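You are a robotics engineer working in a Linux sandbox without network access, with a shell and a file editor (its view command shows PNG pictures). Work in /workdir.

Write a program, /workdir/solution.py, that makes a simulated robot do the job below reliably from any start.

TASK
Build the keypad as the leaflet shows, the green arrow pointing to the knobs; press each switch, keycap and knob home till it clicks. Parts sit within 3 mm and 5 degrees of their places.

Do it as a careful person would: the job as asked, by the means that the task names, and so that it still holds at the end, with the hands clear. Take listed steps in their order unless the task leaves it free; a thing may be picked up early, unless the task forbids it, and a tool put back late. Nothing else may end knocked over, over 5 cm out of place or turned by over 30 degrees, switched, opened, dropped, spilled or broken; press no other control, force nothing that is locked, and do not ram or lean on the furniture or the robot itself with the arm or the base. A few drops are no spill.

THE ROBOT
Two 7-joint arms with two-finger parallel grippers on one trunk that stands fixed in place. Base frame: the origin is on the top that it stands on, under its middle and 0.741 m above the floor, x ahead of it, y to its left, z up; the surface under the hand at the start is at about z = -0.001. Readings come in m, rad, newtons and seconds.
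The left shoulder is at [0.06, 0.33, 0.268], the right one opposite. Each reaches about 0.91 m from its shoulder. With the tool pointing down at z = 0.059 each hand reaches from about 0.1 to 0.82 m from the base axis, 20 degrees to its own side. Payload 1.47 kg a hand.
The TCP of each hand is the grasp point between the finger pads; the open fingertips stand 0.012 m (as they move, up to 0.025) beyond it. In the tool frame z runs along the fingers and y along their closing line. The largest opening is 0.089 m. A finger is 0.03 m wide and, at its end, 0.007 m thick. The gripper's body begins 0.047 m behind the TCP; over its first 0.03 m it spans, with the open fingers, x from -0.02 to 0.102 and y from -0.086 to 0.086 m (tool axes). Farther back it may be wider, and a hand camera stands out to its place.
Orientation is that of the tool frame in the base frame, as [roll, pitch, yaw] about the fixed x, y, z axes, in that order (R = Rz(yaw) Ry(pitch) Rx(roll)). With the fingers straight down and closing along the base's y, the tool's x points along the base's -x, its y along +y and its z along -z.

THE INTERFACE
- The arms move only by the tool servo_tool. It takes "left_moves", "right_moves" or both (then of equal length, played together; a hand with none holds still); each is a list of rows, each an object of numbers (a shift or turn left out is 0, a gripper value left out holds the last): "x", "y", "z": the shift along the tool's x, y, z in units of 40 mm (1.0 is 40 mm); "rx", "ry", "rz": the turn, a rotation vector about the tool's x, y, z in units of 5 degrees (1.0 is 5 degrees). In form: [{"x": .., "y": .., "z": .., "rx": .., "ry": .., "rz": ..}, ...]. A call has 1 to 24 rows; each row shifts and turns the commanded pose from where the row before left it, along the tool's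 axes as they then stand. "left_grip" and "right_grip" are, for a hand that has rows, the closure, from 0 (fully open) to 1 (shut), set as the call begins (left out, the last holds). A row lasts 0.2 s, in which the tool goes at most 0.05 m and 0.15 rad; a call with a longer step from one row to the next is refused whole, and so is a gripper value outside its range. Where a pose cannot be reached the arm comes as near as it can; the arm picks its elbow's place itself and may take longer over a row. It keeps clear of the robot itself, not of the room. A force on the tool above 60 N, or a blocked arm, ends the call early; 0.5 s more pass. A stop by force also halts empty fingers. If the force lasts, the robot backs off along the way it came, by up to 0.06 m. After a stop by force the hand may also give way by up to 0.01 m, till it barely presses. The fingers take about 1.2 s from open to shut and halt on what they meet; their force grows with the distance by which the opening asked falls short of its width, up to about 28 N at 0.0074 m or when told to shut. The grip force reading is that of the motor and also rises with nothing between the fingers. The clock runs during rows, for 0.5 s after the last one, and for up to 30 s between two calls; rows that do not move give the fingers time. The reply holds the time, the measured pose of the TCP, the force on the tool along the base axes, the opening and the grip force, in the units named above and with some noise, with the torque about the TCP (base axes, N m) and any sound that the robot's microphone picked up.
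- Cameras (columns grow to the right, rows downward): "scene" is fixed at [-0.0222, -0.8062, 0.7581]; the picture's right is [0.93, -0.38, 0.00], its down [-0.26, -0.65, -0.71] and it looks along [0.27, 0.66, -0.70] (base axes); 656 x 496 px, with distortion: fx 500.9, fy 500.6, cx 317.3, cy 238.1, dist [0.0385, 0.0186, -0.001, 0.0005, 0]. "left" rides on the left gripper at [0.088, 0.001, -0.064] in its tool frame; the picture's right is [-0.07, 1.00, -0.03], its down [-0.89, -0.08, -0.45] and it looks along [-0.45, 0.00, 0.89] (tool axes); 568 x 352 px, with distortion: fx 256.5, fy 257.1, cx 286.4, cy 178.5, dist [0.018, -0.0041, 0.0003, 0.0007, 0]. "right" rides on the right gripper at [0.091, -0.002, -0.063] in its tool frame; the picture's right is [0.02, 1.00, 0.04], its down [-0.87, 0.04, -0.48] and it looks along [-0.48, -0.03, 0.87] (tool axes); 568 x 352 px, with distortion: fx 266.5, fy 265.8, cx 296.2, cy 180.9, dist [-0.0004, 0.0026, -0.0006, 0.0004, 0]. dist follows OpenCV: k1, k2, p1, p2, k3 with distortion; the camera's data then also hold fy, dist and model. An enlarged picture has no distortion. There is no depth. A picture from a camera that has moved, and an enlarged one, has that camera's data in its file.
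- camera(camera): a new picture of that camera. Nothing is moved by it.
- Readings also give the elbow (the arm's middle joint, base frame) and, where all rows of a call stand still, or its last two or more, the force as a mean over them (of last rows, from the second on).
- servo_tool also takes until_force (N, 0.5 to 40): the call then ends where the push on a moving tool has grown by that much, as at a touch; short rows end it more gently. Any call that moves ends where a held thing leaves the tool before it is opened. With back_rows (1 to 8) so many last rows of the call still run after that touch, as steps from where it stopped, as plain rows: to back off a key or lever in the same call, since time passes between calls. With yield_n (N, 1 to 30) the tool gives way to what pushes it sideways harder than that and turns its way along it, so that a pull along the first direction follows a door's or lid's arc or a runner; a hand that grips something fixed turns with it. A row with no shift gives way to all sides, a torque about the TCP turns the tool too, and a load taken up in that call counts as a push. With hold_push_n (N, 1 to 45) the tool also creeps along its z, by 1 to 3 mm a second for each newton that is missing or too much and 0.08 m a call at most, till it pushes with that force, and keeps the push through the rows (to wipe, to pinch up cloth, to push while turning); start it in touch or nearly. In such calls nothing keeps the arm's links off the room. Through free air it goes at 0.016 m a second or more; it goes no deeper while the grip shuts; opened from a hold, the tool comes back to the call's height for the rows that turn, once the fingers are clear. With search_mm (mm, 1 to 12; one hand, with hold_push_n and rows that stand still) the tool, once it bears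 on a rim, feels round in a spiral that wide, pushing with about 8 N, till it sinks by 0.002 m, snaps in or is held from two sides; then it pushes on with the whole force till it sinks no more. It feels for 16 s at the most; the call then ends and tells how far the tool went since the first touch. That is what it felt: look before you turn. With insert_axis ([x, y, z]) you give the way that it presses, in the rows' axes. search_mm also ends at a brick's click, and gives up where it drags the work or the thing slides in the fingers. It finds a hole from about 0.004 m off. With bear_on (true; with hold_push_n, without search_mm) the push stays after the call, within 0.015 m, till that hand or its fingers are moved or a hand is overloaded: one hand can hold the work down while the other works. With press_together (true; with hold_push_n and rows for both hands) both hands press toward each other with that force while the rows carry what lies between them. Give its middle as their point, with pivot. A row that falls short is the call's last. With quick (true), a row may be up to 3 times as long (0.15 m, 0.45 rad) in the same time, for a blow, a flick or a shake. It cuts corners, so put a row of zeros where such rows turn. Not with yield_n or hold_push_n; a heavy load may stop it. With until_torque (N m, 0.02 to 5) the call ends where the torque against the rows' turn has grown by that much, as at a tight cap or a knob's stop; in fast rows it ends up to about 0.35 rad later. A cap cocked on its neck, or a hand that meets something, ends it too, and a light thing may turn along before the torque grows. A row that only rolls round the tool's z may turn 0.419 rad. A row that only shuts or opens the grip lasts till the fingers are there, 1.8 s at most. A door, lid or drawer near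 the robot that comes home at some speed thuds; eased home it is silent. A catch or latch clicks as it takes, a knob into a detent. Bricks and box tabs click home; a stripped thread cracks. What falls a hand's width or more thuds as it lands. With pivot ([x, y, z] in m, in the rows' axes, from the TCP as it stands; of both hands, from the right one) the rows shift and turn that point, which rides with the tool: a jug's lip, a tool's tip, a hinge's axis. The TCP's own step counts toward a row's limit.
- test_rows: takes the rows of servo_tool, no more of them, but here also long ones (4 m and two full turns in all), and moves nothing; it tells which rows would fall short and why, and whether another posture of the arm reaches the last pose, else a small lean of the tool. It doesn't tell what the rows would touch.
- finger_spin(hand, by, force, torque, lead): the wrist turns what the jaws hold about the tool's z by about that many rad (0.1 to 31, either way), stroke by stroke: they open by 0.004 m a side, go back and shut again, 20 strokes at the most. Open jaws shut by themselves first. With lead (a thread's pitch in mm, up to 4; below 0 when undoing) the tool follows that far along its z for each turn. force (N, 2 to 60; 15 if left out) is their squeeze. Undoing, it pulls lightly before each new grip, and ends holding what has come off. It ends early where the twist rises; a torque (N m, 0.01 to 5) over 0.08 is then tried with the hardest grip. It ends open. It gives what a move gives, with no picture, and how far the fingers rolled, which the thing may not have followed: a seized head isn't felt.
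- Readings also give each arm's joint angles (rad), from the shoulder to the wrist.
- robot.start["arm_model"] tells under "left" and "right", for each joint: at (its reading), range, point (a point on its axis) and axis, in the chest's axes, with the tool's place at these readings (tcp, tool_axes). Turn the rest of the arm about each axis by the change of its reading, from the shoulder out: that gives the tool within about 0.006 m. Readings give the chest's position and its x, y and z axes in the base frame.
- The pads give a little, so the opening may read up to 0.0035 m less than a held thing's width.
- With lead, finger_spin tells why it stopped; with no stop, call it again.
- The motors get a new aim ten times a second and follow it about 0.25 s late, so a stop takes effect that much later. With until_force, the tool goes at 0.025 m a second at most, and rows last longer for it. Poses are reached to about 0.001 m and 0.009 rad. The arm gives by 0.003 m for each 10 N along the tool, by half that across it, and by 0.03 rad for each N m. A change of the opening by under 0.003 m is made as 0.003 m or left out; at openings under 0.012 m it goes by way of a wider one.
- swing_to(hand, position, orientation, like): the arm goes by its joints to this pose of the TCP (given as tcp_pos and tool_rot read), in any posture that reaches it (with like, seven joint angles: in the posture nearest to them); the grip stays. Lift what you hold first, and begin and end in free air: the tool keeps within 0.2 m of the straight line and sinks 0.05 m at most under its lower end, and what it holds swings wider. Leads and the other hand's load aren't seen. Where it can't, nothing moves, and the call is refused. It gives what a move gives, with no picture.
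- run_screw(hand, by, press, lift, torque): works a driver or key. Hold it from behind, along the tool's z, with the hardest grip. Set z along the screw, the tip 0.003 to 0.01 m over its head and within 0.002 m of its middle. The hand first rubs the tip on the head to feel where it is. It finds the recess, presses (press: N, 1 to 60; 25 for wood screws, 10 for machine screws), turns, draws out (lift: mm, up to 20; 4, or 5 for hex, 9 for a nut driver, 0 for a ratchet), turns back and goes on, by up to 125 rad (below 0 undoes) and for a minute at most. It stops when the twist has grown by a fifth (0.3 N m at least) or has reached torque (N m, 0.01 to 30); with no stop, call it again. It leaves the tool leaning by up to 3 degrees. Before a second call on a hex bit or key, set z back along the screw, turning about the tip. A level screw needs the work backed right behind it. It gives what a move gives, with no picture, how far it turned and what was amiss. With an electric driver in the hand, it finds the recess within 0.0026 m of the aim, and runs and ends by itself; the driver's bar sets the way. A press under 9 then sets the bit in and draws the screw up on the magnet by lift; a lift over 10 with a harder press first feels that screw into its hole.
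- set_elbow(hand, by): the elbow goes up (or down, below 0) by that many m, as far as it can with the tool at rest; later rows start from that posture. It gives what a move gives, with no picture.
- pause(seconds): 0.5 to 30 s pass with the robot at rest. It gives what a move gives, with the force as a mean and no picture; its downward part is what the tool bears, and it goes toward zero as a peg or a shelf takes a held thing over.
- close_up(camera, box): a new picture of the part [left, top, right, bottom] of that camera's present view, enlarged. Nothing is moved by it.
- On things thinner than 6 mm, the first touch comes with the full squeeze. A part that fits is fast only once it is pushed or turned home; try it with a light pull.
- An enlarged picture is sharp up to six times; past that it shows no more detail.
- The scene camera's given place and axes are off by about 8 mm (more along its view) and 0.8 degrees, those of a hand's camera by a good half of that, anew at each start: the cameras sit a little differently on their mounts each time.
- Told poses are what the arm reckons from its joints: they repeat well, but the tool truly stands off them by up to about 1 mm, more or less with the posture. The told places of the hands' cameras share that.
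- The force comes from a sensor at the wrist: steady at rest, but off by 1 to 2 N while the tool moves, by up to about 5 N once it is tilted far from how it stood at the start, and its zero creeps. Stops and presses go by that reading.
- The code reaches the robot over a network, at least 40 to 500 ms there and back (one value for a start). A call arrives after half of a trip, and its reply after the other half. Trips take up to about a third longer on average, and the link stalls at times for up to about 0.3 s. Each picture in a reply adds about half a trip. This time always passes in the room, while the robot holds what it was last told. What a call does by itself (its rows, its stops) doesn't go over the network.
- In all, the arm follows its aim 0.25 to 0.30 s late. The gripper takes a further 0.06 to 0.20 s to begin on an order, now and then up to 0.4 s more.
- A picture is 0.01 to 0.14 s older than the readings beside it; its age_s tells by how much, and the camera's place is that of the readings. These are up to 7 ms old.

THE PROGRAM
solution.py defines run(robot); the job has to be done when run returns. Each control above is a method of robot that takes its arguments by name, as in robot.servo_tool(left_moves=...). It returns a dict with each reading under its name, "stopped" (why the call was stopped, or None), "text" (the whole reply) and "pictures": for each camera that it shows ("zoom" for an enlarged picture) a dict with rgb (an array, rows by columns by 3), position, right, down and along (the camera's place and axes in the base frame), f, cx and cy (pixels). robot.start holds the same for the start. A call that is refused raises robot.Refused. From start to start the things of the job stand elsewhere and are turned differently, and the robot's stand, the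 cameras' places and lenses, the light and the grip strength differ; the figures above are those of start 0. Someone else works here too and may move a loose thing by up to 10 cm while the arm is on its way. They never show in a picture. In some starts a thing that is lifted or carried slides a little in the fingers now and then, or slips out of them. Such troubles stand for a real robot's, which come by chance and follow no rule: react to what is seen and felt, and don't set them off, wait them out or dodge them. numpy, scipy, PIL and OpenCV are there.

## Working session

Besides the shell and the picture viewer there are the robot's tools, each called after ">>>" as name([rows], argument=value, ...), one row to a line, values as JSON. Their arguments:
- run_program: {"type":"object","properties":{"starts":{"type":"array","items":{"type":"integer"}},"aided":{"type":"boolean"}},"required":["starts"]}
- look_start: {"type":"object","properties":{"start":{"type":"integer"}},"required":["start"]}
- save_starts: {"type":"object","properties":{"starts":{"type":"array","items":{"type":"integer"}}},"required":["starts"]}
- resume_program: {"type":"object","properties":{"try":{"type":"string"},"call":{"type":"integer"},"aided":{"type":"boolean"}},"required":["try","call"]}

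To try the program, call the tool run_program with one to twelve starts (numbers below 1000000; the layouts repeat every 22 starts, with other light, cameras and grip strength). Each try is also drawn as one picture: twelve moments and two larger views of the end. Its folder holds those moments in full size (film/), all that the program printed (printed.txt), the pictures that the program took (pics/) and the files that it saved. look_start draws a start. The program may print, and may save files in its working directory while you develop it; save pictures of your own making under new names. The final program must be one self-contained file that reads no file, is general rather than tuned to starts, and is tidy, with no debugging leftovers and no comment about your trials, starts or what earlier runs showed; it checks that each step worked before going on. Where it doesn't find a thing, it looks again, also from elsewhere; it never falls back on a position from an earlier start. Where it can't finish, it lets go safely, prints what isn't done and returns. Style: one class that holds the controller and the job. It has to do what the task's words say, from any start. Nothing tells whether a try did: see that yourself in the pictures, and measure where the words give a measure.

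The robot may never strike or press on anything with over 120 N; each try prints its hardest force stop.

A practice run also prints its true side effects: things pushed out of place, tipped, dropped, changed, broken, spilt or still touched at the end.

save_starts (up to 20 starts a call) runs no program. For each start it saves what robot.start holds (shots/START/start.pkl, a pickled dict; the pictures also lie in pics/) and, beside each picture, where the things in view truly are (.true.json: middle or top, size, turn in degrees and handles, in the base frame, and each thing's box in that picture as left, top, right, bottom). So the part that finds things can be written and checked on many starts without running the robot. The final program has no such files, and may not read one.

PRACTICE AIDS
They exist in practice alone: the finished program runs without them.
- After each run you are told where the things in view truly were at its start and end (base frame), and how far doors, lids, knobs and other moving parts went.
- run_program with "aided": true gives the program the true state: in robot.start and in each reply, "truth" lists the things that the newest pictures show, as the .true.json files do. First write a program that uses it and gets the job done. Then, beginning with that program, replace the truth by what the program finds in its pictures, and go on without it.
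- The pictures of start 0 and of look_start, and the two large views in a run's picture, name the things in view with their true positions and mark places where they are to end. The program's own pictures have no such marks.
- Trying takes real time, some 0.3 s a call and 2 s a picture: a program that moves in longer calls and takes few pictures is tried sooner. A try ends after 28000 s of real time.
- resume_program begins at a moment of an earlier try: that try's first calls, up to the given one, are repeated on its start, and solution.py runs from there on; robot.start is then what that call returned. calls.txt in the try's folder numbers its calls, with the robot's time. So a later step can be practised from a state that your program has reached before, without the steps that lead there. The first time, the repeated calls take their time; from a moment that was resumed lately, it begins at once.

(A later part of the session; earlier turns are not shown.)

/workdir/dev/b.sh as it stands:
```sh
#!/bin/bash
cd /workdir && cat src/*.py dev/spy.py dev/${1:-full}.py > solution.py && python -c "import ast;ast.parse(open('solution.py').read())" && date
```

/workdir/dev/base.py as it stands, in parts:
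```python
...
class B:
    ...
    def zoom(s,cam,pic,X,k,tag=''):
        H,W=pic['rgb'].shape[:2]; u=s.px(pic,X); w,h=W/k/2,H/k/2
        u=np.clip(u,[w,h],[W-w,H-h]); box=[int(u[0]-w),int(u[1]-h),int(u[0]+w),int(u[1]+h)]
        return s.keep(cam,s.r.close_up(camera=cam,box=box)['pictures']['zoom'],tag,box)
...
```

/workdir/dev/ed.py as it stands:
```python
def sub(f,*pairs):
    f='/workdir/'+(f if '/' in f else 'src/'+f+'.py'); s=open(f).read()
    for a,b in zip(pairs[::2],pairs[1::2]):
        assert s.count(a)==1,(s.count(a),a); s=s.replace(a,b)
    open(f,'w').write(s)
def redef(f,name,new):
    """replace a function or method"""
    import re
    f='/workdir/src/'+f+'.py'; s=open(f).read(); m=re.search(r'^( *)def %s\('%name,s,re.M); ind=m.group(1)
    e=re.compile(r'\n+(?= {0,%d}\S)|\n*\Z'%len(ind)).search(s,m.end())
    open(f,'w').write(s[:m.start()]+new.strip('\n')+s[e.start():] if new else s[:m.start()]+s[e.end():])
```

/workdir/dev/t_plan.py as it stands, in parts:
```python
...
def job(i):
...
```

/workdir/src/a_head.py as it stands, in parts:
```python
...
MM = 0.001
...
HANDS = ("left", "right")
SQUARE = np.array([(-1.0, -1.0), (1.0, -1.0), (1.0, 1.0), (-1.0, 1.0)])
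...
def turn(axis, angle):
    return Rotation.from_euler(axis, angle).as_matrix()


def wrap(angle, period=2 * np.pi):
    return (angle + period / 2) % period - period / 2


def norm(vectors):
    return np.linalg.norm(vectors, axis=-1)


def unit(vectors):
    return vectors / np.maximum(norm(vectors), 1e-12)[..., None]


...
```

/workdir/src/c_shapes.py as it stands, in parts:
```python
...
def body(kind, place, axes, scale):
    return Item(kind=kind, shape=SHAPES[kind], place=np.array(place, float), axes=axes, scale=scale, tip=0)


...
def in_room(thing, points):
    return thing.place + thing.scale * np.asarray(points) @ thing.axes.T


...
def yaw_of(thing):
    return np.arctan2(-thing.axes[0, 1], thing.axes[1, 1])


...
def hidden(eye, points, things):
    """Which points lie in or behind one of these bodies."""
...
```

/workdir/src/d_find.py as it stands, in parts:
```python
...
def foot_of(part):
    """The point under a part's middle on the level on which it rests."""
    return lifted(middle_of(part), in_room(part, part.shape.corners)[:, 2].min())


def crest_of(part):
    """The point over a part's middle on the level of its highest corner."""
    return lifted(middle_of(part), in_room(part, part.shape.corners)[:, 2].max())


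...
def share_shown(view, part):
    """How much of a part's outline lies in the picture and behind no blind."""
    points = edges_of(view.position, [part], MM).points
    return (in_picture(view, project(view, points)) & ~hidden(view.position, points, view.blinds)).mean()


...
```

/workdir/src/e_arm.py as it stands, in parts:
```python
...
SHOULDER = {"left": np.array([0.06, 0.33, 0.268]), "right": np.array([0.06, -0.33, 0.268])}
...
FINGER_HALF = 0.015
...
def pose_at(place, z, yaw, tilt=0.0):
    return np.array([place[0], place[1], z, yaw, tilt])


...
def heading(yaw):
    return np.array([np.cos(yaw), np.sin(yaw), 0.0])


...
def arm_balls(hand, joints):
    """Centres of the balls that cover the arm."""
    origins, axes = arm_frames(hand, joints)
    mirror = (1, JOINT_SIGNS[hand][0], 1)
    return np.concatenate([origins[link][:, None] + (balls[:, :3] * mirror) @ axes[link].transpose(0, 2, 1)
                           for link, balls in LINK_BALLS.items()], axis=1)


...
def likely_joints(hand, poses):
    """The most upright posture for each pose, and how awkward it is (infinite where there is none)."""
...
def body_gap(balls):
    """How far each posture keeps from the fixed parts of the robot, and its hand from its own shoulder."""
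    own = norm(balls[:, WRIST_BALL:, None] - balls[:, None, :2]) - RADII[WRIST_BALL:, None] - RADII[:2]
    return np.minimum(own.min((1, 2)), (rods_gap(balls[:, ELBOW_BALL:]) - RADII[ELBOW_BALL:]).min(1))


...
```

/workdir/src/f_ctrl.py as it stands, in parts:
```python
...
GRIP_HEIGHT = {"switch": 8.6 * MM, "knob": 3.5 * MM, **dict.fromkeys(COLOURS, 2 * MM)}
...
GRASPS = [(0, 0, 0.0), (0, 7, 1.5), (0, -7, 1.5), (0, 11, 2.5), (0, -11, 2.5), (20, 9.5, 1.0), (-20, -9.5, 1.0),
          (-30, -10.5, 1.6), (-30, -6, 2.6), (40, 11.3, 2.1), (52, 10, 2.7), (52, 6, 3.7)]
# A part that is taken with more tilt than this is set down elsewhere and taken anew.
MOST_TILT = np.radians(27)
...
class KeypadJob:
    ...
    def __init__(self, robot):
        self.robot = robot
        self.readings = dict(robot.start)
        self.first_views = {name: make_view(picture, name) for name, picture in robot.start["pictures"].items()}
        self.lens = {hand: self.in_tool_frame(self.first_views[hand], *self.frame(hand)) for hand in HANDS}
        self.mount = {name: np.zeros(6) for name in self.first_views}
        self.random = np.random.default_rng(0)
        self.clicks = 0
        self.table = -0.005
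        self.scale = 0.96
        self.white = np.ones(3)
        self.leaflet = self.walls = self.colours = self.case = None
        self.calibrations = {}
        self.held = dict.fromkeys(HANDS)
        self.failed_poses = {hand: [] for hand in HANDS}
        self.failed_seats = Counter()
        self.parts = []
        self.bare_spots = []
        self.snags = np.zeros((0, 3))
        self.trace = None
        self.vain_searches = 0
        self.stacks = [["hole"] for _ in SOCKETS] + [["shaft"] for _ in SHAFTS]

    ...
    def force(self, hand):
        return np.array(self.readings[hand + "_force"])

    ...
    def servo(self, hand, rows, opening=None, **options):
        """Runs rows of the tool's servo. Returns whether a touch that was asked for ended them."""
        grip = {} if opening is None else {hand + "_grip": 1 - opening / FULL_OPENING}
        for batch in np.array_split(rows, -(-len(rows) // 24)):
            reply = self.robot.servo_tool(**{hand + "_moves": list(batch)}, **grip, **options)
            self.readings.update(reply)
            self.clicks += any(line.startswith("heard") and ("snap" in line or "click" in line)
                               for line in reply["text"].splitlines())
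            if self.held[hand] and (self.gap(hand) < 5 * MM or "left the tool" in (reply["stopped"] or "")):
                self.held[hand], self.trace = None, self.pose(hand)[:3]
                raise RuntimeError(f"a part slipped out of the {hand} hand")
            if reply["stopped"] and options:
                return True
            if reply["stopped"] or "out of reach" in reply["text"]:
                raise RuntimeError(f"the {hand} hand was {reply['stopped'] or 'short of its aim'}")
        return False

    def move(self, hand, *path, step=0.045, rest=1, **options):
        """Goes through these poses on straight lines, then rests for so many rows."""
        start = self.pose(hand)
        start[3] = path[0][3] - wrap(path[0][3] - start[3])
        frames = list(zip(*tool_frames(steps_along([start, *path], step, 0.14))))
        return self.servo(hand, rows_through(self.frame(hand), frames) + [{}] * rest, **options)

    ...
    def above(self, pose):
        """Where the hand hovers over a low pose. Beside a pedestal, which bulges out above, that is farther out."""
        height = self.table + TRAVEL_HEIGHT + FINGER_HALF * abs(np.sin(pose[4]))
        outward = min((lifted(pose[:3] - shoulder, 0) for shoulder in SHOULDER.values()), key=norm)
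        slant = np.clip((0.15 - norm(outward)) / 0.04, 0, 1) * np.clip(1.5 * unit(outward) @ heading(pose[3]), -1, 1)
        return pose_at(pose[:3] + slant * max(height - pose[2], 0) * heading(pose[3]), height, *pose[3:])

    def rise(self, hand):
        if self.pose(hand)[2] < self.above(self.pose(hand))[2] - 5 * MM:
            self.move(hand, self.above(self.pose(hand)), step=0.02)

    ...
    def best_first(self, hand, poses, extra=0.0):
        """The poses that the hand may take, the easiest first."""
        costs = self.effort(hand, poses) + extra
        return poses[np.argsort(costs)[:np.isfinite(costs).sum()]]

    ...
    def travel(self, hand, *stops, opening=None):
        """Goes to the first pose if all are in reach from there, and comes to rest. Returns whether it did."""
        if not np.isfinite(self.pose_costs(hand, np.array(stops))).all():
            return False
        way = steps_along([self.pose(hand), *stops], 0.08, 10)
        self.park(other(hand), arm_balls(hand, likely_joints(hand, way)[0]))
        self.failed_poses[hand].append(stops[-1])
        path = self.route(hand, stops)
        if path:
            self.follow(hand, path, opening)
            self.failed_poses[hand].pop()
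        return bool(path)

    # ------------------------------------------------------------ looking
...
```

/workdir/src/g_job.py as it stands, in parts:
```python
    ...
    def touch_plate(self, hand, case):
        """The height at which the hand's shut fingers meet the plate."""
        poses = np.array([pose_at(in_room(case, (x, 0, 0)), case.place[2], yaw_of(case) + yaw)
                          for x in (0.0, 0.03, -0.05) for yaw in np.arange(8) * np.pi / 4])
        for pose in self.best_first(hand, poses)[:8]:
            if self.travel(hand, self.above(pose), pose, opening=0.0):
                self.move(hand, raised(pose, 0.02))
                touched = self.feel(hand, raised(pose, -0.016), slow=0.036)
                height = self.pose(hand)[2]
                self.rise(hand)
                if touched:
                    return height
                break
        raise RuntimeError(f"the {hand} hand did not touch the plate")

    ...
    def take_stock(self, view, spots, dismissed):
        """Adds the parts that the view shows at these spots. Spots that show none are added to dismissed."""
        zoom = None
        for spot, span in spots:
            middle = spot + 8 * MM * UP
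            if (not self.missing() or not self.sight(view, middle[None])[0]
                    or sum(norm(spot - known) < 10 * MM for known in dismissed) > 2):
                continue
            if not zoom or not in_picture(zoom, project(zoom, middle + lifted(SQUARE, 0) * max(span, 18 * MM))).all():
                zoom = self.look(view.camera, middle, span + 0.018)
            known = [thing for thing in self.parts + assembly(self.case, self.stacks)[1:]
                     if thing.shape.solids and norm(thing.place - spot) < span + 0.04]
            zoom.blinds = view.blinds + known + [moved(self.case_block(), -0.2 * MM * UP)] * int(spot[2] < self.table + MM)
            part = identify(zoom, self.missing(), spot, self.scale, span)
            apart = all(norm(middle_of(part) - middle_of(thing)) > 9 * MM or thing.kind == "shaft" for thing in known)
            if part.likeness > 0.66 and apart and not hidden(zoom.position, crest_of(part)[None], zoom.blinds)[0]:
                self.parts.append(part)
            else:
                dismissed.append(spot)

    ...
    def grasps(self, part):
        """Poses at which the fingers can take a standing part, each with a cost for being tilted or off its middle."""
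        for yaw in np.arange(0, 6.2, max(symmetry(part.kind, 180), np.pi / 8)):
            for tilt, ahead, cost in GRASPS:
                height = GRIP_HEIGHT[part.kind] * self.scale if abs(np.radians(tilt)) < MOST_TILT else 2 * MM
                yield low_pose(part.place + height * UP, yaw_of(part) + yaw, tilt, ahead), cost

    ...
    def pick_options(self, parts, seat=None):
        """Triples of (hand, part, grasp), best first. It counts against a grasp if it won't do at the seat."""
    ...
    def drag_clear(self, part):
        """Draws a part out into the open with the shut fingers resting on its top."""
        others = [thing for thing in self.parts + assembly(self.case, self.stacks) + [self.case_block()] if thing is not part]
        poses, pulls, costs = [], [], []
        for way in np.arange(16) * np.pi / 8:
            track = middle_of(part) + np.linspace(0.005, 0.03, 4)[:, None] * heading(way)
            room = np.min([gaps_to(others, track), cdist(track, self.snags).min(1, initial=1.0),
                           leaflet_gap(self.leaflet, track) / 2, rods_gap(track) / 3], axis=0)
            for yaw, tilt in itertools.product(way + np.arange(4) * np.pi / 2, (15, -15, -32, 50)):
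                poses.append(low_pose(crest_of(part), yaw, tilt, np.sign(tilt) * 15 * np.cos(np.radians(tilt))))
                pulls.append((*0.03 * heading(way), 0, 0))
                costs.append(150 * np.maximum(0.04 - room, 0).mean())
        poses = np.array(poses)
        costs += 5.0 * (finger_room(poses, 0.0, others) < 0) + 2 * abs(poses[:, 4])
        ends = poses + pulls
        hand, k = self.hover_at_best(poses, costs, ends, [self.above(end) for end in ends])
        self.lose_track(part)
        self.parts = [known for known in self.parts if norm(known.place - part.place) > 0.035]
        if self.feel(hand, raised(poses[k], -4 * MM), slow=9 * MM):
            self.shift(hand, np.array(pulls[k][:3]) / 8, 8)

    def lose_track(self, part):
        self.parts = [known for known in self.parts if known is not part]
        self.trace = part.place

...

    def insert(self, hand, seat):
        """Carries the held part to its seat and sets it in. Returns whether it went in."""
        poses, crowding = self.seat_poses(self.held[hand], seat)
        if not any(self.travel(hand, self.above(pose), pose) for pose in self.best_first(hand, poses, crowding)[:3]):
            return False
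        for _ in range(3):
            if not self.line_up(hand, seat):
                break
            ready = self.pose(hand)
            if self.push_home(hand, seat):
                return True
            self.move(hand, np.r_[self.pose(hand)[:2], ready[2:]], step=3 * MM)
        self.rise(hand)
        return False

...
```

View /workdir/view/a.png

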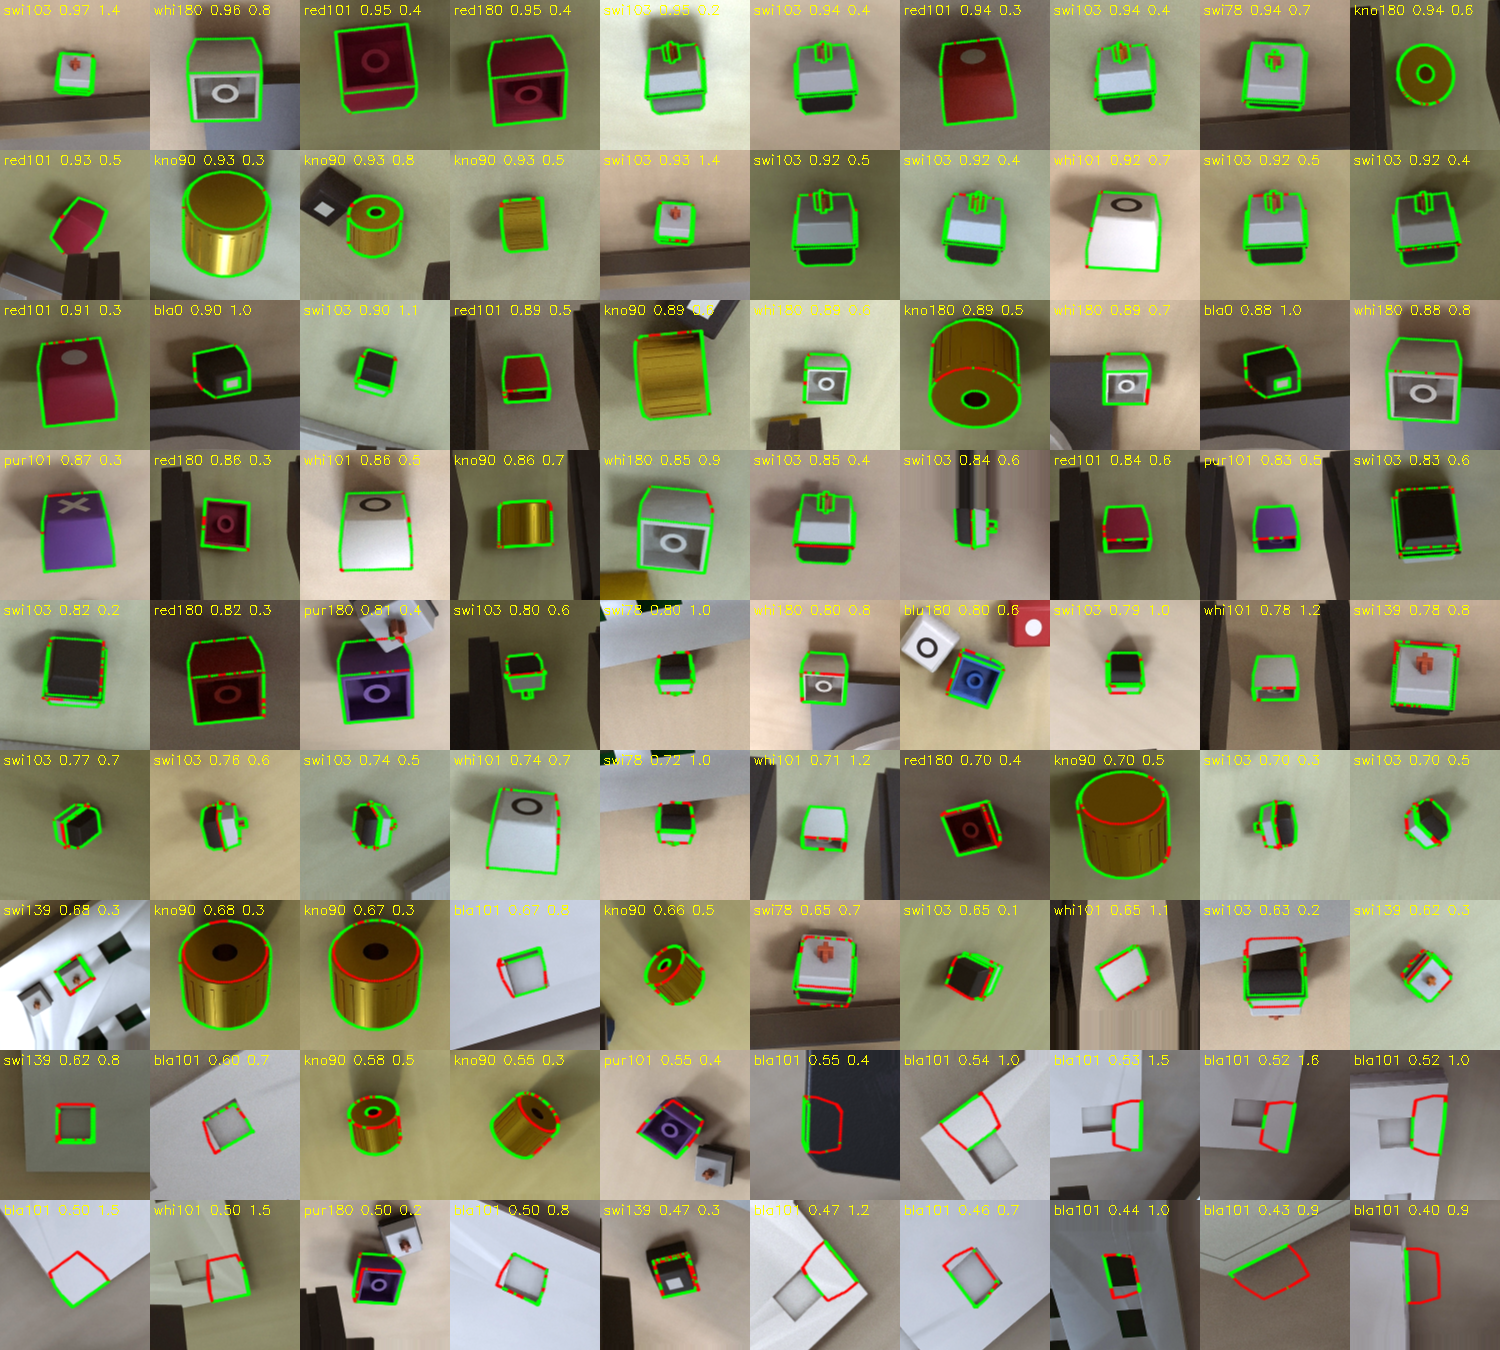

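```bash
cd /workdir && python - <<'E'
exec(open('/workdir/dev/ed.py').read())
sub('f_ctrl','''          (-30, -10.5, 1.6), (-30, -6, 2.6), (40, 11.3, 2.1), (52, 10, 2.7), (52, 6, 3.7)]''',
'''          (-25, -10, 1.3), (-25, -2, 2.3), (-30, -6, 2.6), (-30, -1, 3.0), (-30, 3, 4.0),
          (40, 11.3, 2.1), (52, 10, 2.7), (52, 6, 3.7), (52, 2, 4.5)]''',
'''        self.bare_spots = []
''','''        self.bare_spots = []
        self.letdowns = []
''',
'''            reply = self.robot.servo_tool(''','''            start = self.pose(hand)[:3]
            reply = self.robot.servo_tool(''',
'''                self.held[hand], self.trace = None, self.pose(hand)[:3]
''','''                # The loss is felt late, so the part lies some way back.
                back = start - self.pose(hand)[:3]
                self.held[hand], self.trace = None, self.pose(hand)[:3] + min(norm(back), 0.09) * unit(back)
''')
sub('g_job','''            if part.likeness > 0.66 and apart and not hidden(zoom.position, crest_of(part)[None], zoom.blinds)[0]:
''','''            doubts = bool(part.tip) + min(sum(norm(foot_of(part) - place) < 10 * MM for place in self.letdowns), 3)
            if part.likeness > 0.64 + 0.05 * max(doubts - self.vain_searches, 0) and apart and share_shown(zoom, part) > 0.7:
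''',
'''        """Adds the parts that the view shows at these spots. Spots that show none are added to dismissed."""''',
'''        """Adds the parts that the view shows at these spots. Spots that show none are added to dismissed.

        It takes more to believe in a fallen part, or in one where the fingers have reached in vain.
        """''',
'''        self.lose_track(part)
        if seen.likeness < 0.55 or seen.tip''','''        self.lose_track(part)
        self.letdowns.append(foot_of(part))
        if seen.likeness < 0.55 or seen.tip''',
'''                self.failed_poses[hand].pop()
''','''                self.failed_poses[hand].pop()
                self.letdowns.pop()
''',
'''        self.lose_track(part)
        self.parts = [known''','''        self.lose_track(part)
        self.letdowns.append(foot_of(part))
        self.parts = [known''',
'''                height = GRIP_HEIGHT[part.kind] * self.scale if abs(np.radians(tilt)) < MOST_TILT else 2 * MM
                yield''','''                # A fingertip whose lower corner lies beside the part can reach farther down.
                slope = np.radians(abs(tilt))
                beside = max(FINGER_HALF * np.cos(slope) - (np.sign(tilt) * ahead + 7) * MM, 0)
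                height = max(GRIP_HEIGHT[part.kind] * self.scale - beside * np.tan(slope), 1.5 * MM)
                yield''',
'''        poses = np.array([pose_at(in_room(case, (x, 0, 0)), case.place[2], yaw_of(case) + yaw)
                          for x in (0.0, 0.03, -0.05) for yaw in np.arange(8) * np.pi / 4])
        for pose in self.best_first(hand, poses)[:8]:
''','''        spots = list(itertools.product((0.035, 0.0, -0.05), np.arange(8) * np.pi / 4))
        poses = np.array([pose_at(in_room(case, (x, 0, 0)), case.place[2], yaw_of(case) + yaw) for x, yaw in spots])
        near_sockets = np.array([abs(np.sin(yaw)) * (x < 0.03) for x, yaw in spots])
        for pose in self.best_first(hand, poses, near_sockets)[:8]:
''',
'''            self.move(hand, np.r_[self.pose(hand)[:2], ready[2:]], step=3 * MM)
        self.rise(hand)
''','''            if not self.draw_out(hand, np.r_[self.pose(hand)[:2], ready[2:]], unloaded):
                return True
        self.rise(hand)
''',
'''            ready = self.pose(hand)
            if self.push_home''','''            ready, unloaded = self.pose(hand), self.force(hand)
            if self.push_home''',
'''    def insert(self''','''    def draw_out(self, hand, ready, unloaded):
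        """Lifts a part that didn't go in back to the ready pose, and rocks it if it is jammed. Returns whether it came free.

        A part that takes the case along is set back, to be pressed from above.
        """
        jammed = self.pose(hand)
        self.move(hand, ready, step=3 * MM)
        for sway in np.radians([2, 4, 6, 0]):
            if self.force(hand)[2] > unloaded[2] - 1.5:
                return True
            rocked = [ready + (0, 0, sway * 0.05, *sway * corner) for corner in SQUARE]
            self.move(hand, *rocked, ready if sway else jammed, step=3 * MM)
        return False

    def insert(self''')
E
cat > /tmp/v.py <<'E'
__name__='x'; exec(open('dev/t_plan.py').read())
for i in (7,13,17,18):
    j=job(i)
    if i==18: j.parts+=[body('switch',(.113,.394,j.table),turn('z',np.radians(13)),.96),body('switch',(.173,.381,j.table),turn('z',np.radians(85)),.96)]
    for p in j.parts:
        if min(norm((p.place-SHOULDER[h])[:2]) for h in HANDS)<.125 or norm(p.place[:2])<.1:
            o=j.pick_options([p],None)
            print(i,p.kind,p.place[:2],len(o),' '.join('%s y%d t%d a%.0f g%.0f/%.0f;'%(h[0],np.degrees(wrap(q[3])),round(np.degrees(q[4])),(q[:3]-p.place)@heading(q[3])*1000,*body_gap(arm_balls(h,likely_joints(h,np.array([q,(q+j.above(q))/2]))[0]))*1000) for h,_,q in o[:6]))
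E
python /tmp/v.py
```

```text
7 switch [0.138 0.369] 3 l y31 t-30 a3 g6/29; l y31 t-30 a-1 g2/24; l y31 t-30 a-6 g-4/17;
13 knob [ 0.138 -0.379] 32 r y-33 t-30 a-1 g8/31; r y-55 t-30 a-1 g6/29; r y-33 t-30 a-6 g3/25; r y-33 t-30 a3 g11/35; r y-10 t-30 a-1 g4/25; r y-55 t-30 a3 g10/33;
17 black [ 0.158 -0.344] 21 l y9 t-25 a-2 g9/30; l y9 t-25 a-10 g1/22; l y9 t-30 a-6 g6/27; l y9 t-30 a-1 g10/32; l y9 t-20 a-9 g-3/22; r y9 t-30 a-6 g6/27;
18 switch [0.183 0.309] 40 r y22 t0 a0 g2/26; r y22 t0 a7 g8/28; r y22 t-20 a-9 g16/35; r y-68 t-25 a-10 g8/20; r y112 t20 a9 g3/20; r y-68 t-20 a-9 g3/20;
18 switch [0.113 0.394] 3 l y13 t-30 a3 g-4/16; l y-167 t52 a2 g-5/12; l y-77 t52 a2 g-3/11;
18 switch [0.173 0.381] 17 l y-4 t-25 a-10 g20/37; l y-4 t-30 a-6 g24/39; l y175 t40 a11 g21/38; l y-95 t40 a11 g18/20; l y-4 t-25 a-2 g28/40; l y-4 t-30 a-1 g30/41;
```

```bash
cd /workdir && python - <<'E'
exec(open('/workdir/dev/ed.py').read())
redef('g_job','draw_out','''
    def draw_out(self, hand, ready, unloaded):
        """Lifts a part that didn't go in to the ready pose, rocking it if it is jammed. Returns whether it came free.

        A part that would take the case along is set back, to be pressed from above.
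        """
        jammed = self.pose(hand)
        for sway in np.radians([0, 2, 4, 6]):
            rocking = [ready + (0, 0, 3 * MM, *sway * corner) for corner in SQUARE if sway]
            self.move(hand, *rocking, ready, step=3 * MM)
            if self.force(hand)[2] > unloaded[2] - 1.5:
                return True
        self.move(hand, jammed, step=3 * MM)
        return False
''')
E
cp -r src old/src4; dev/b.sh full
```

```text
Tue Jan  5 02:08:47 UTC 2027
```

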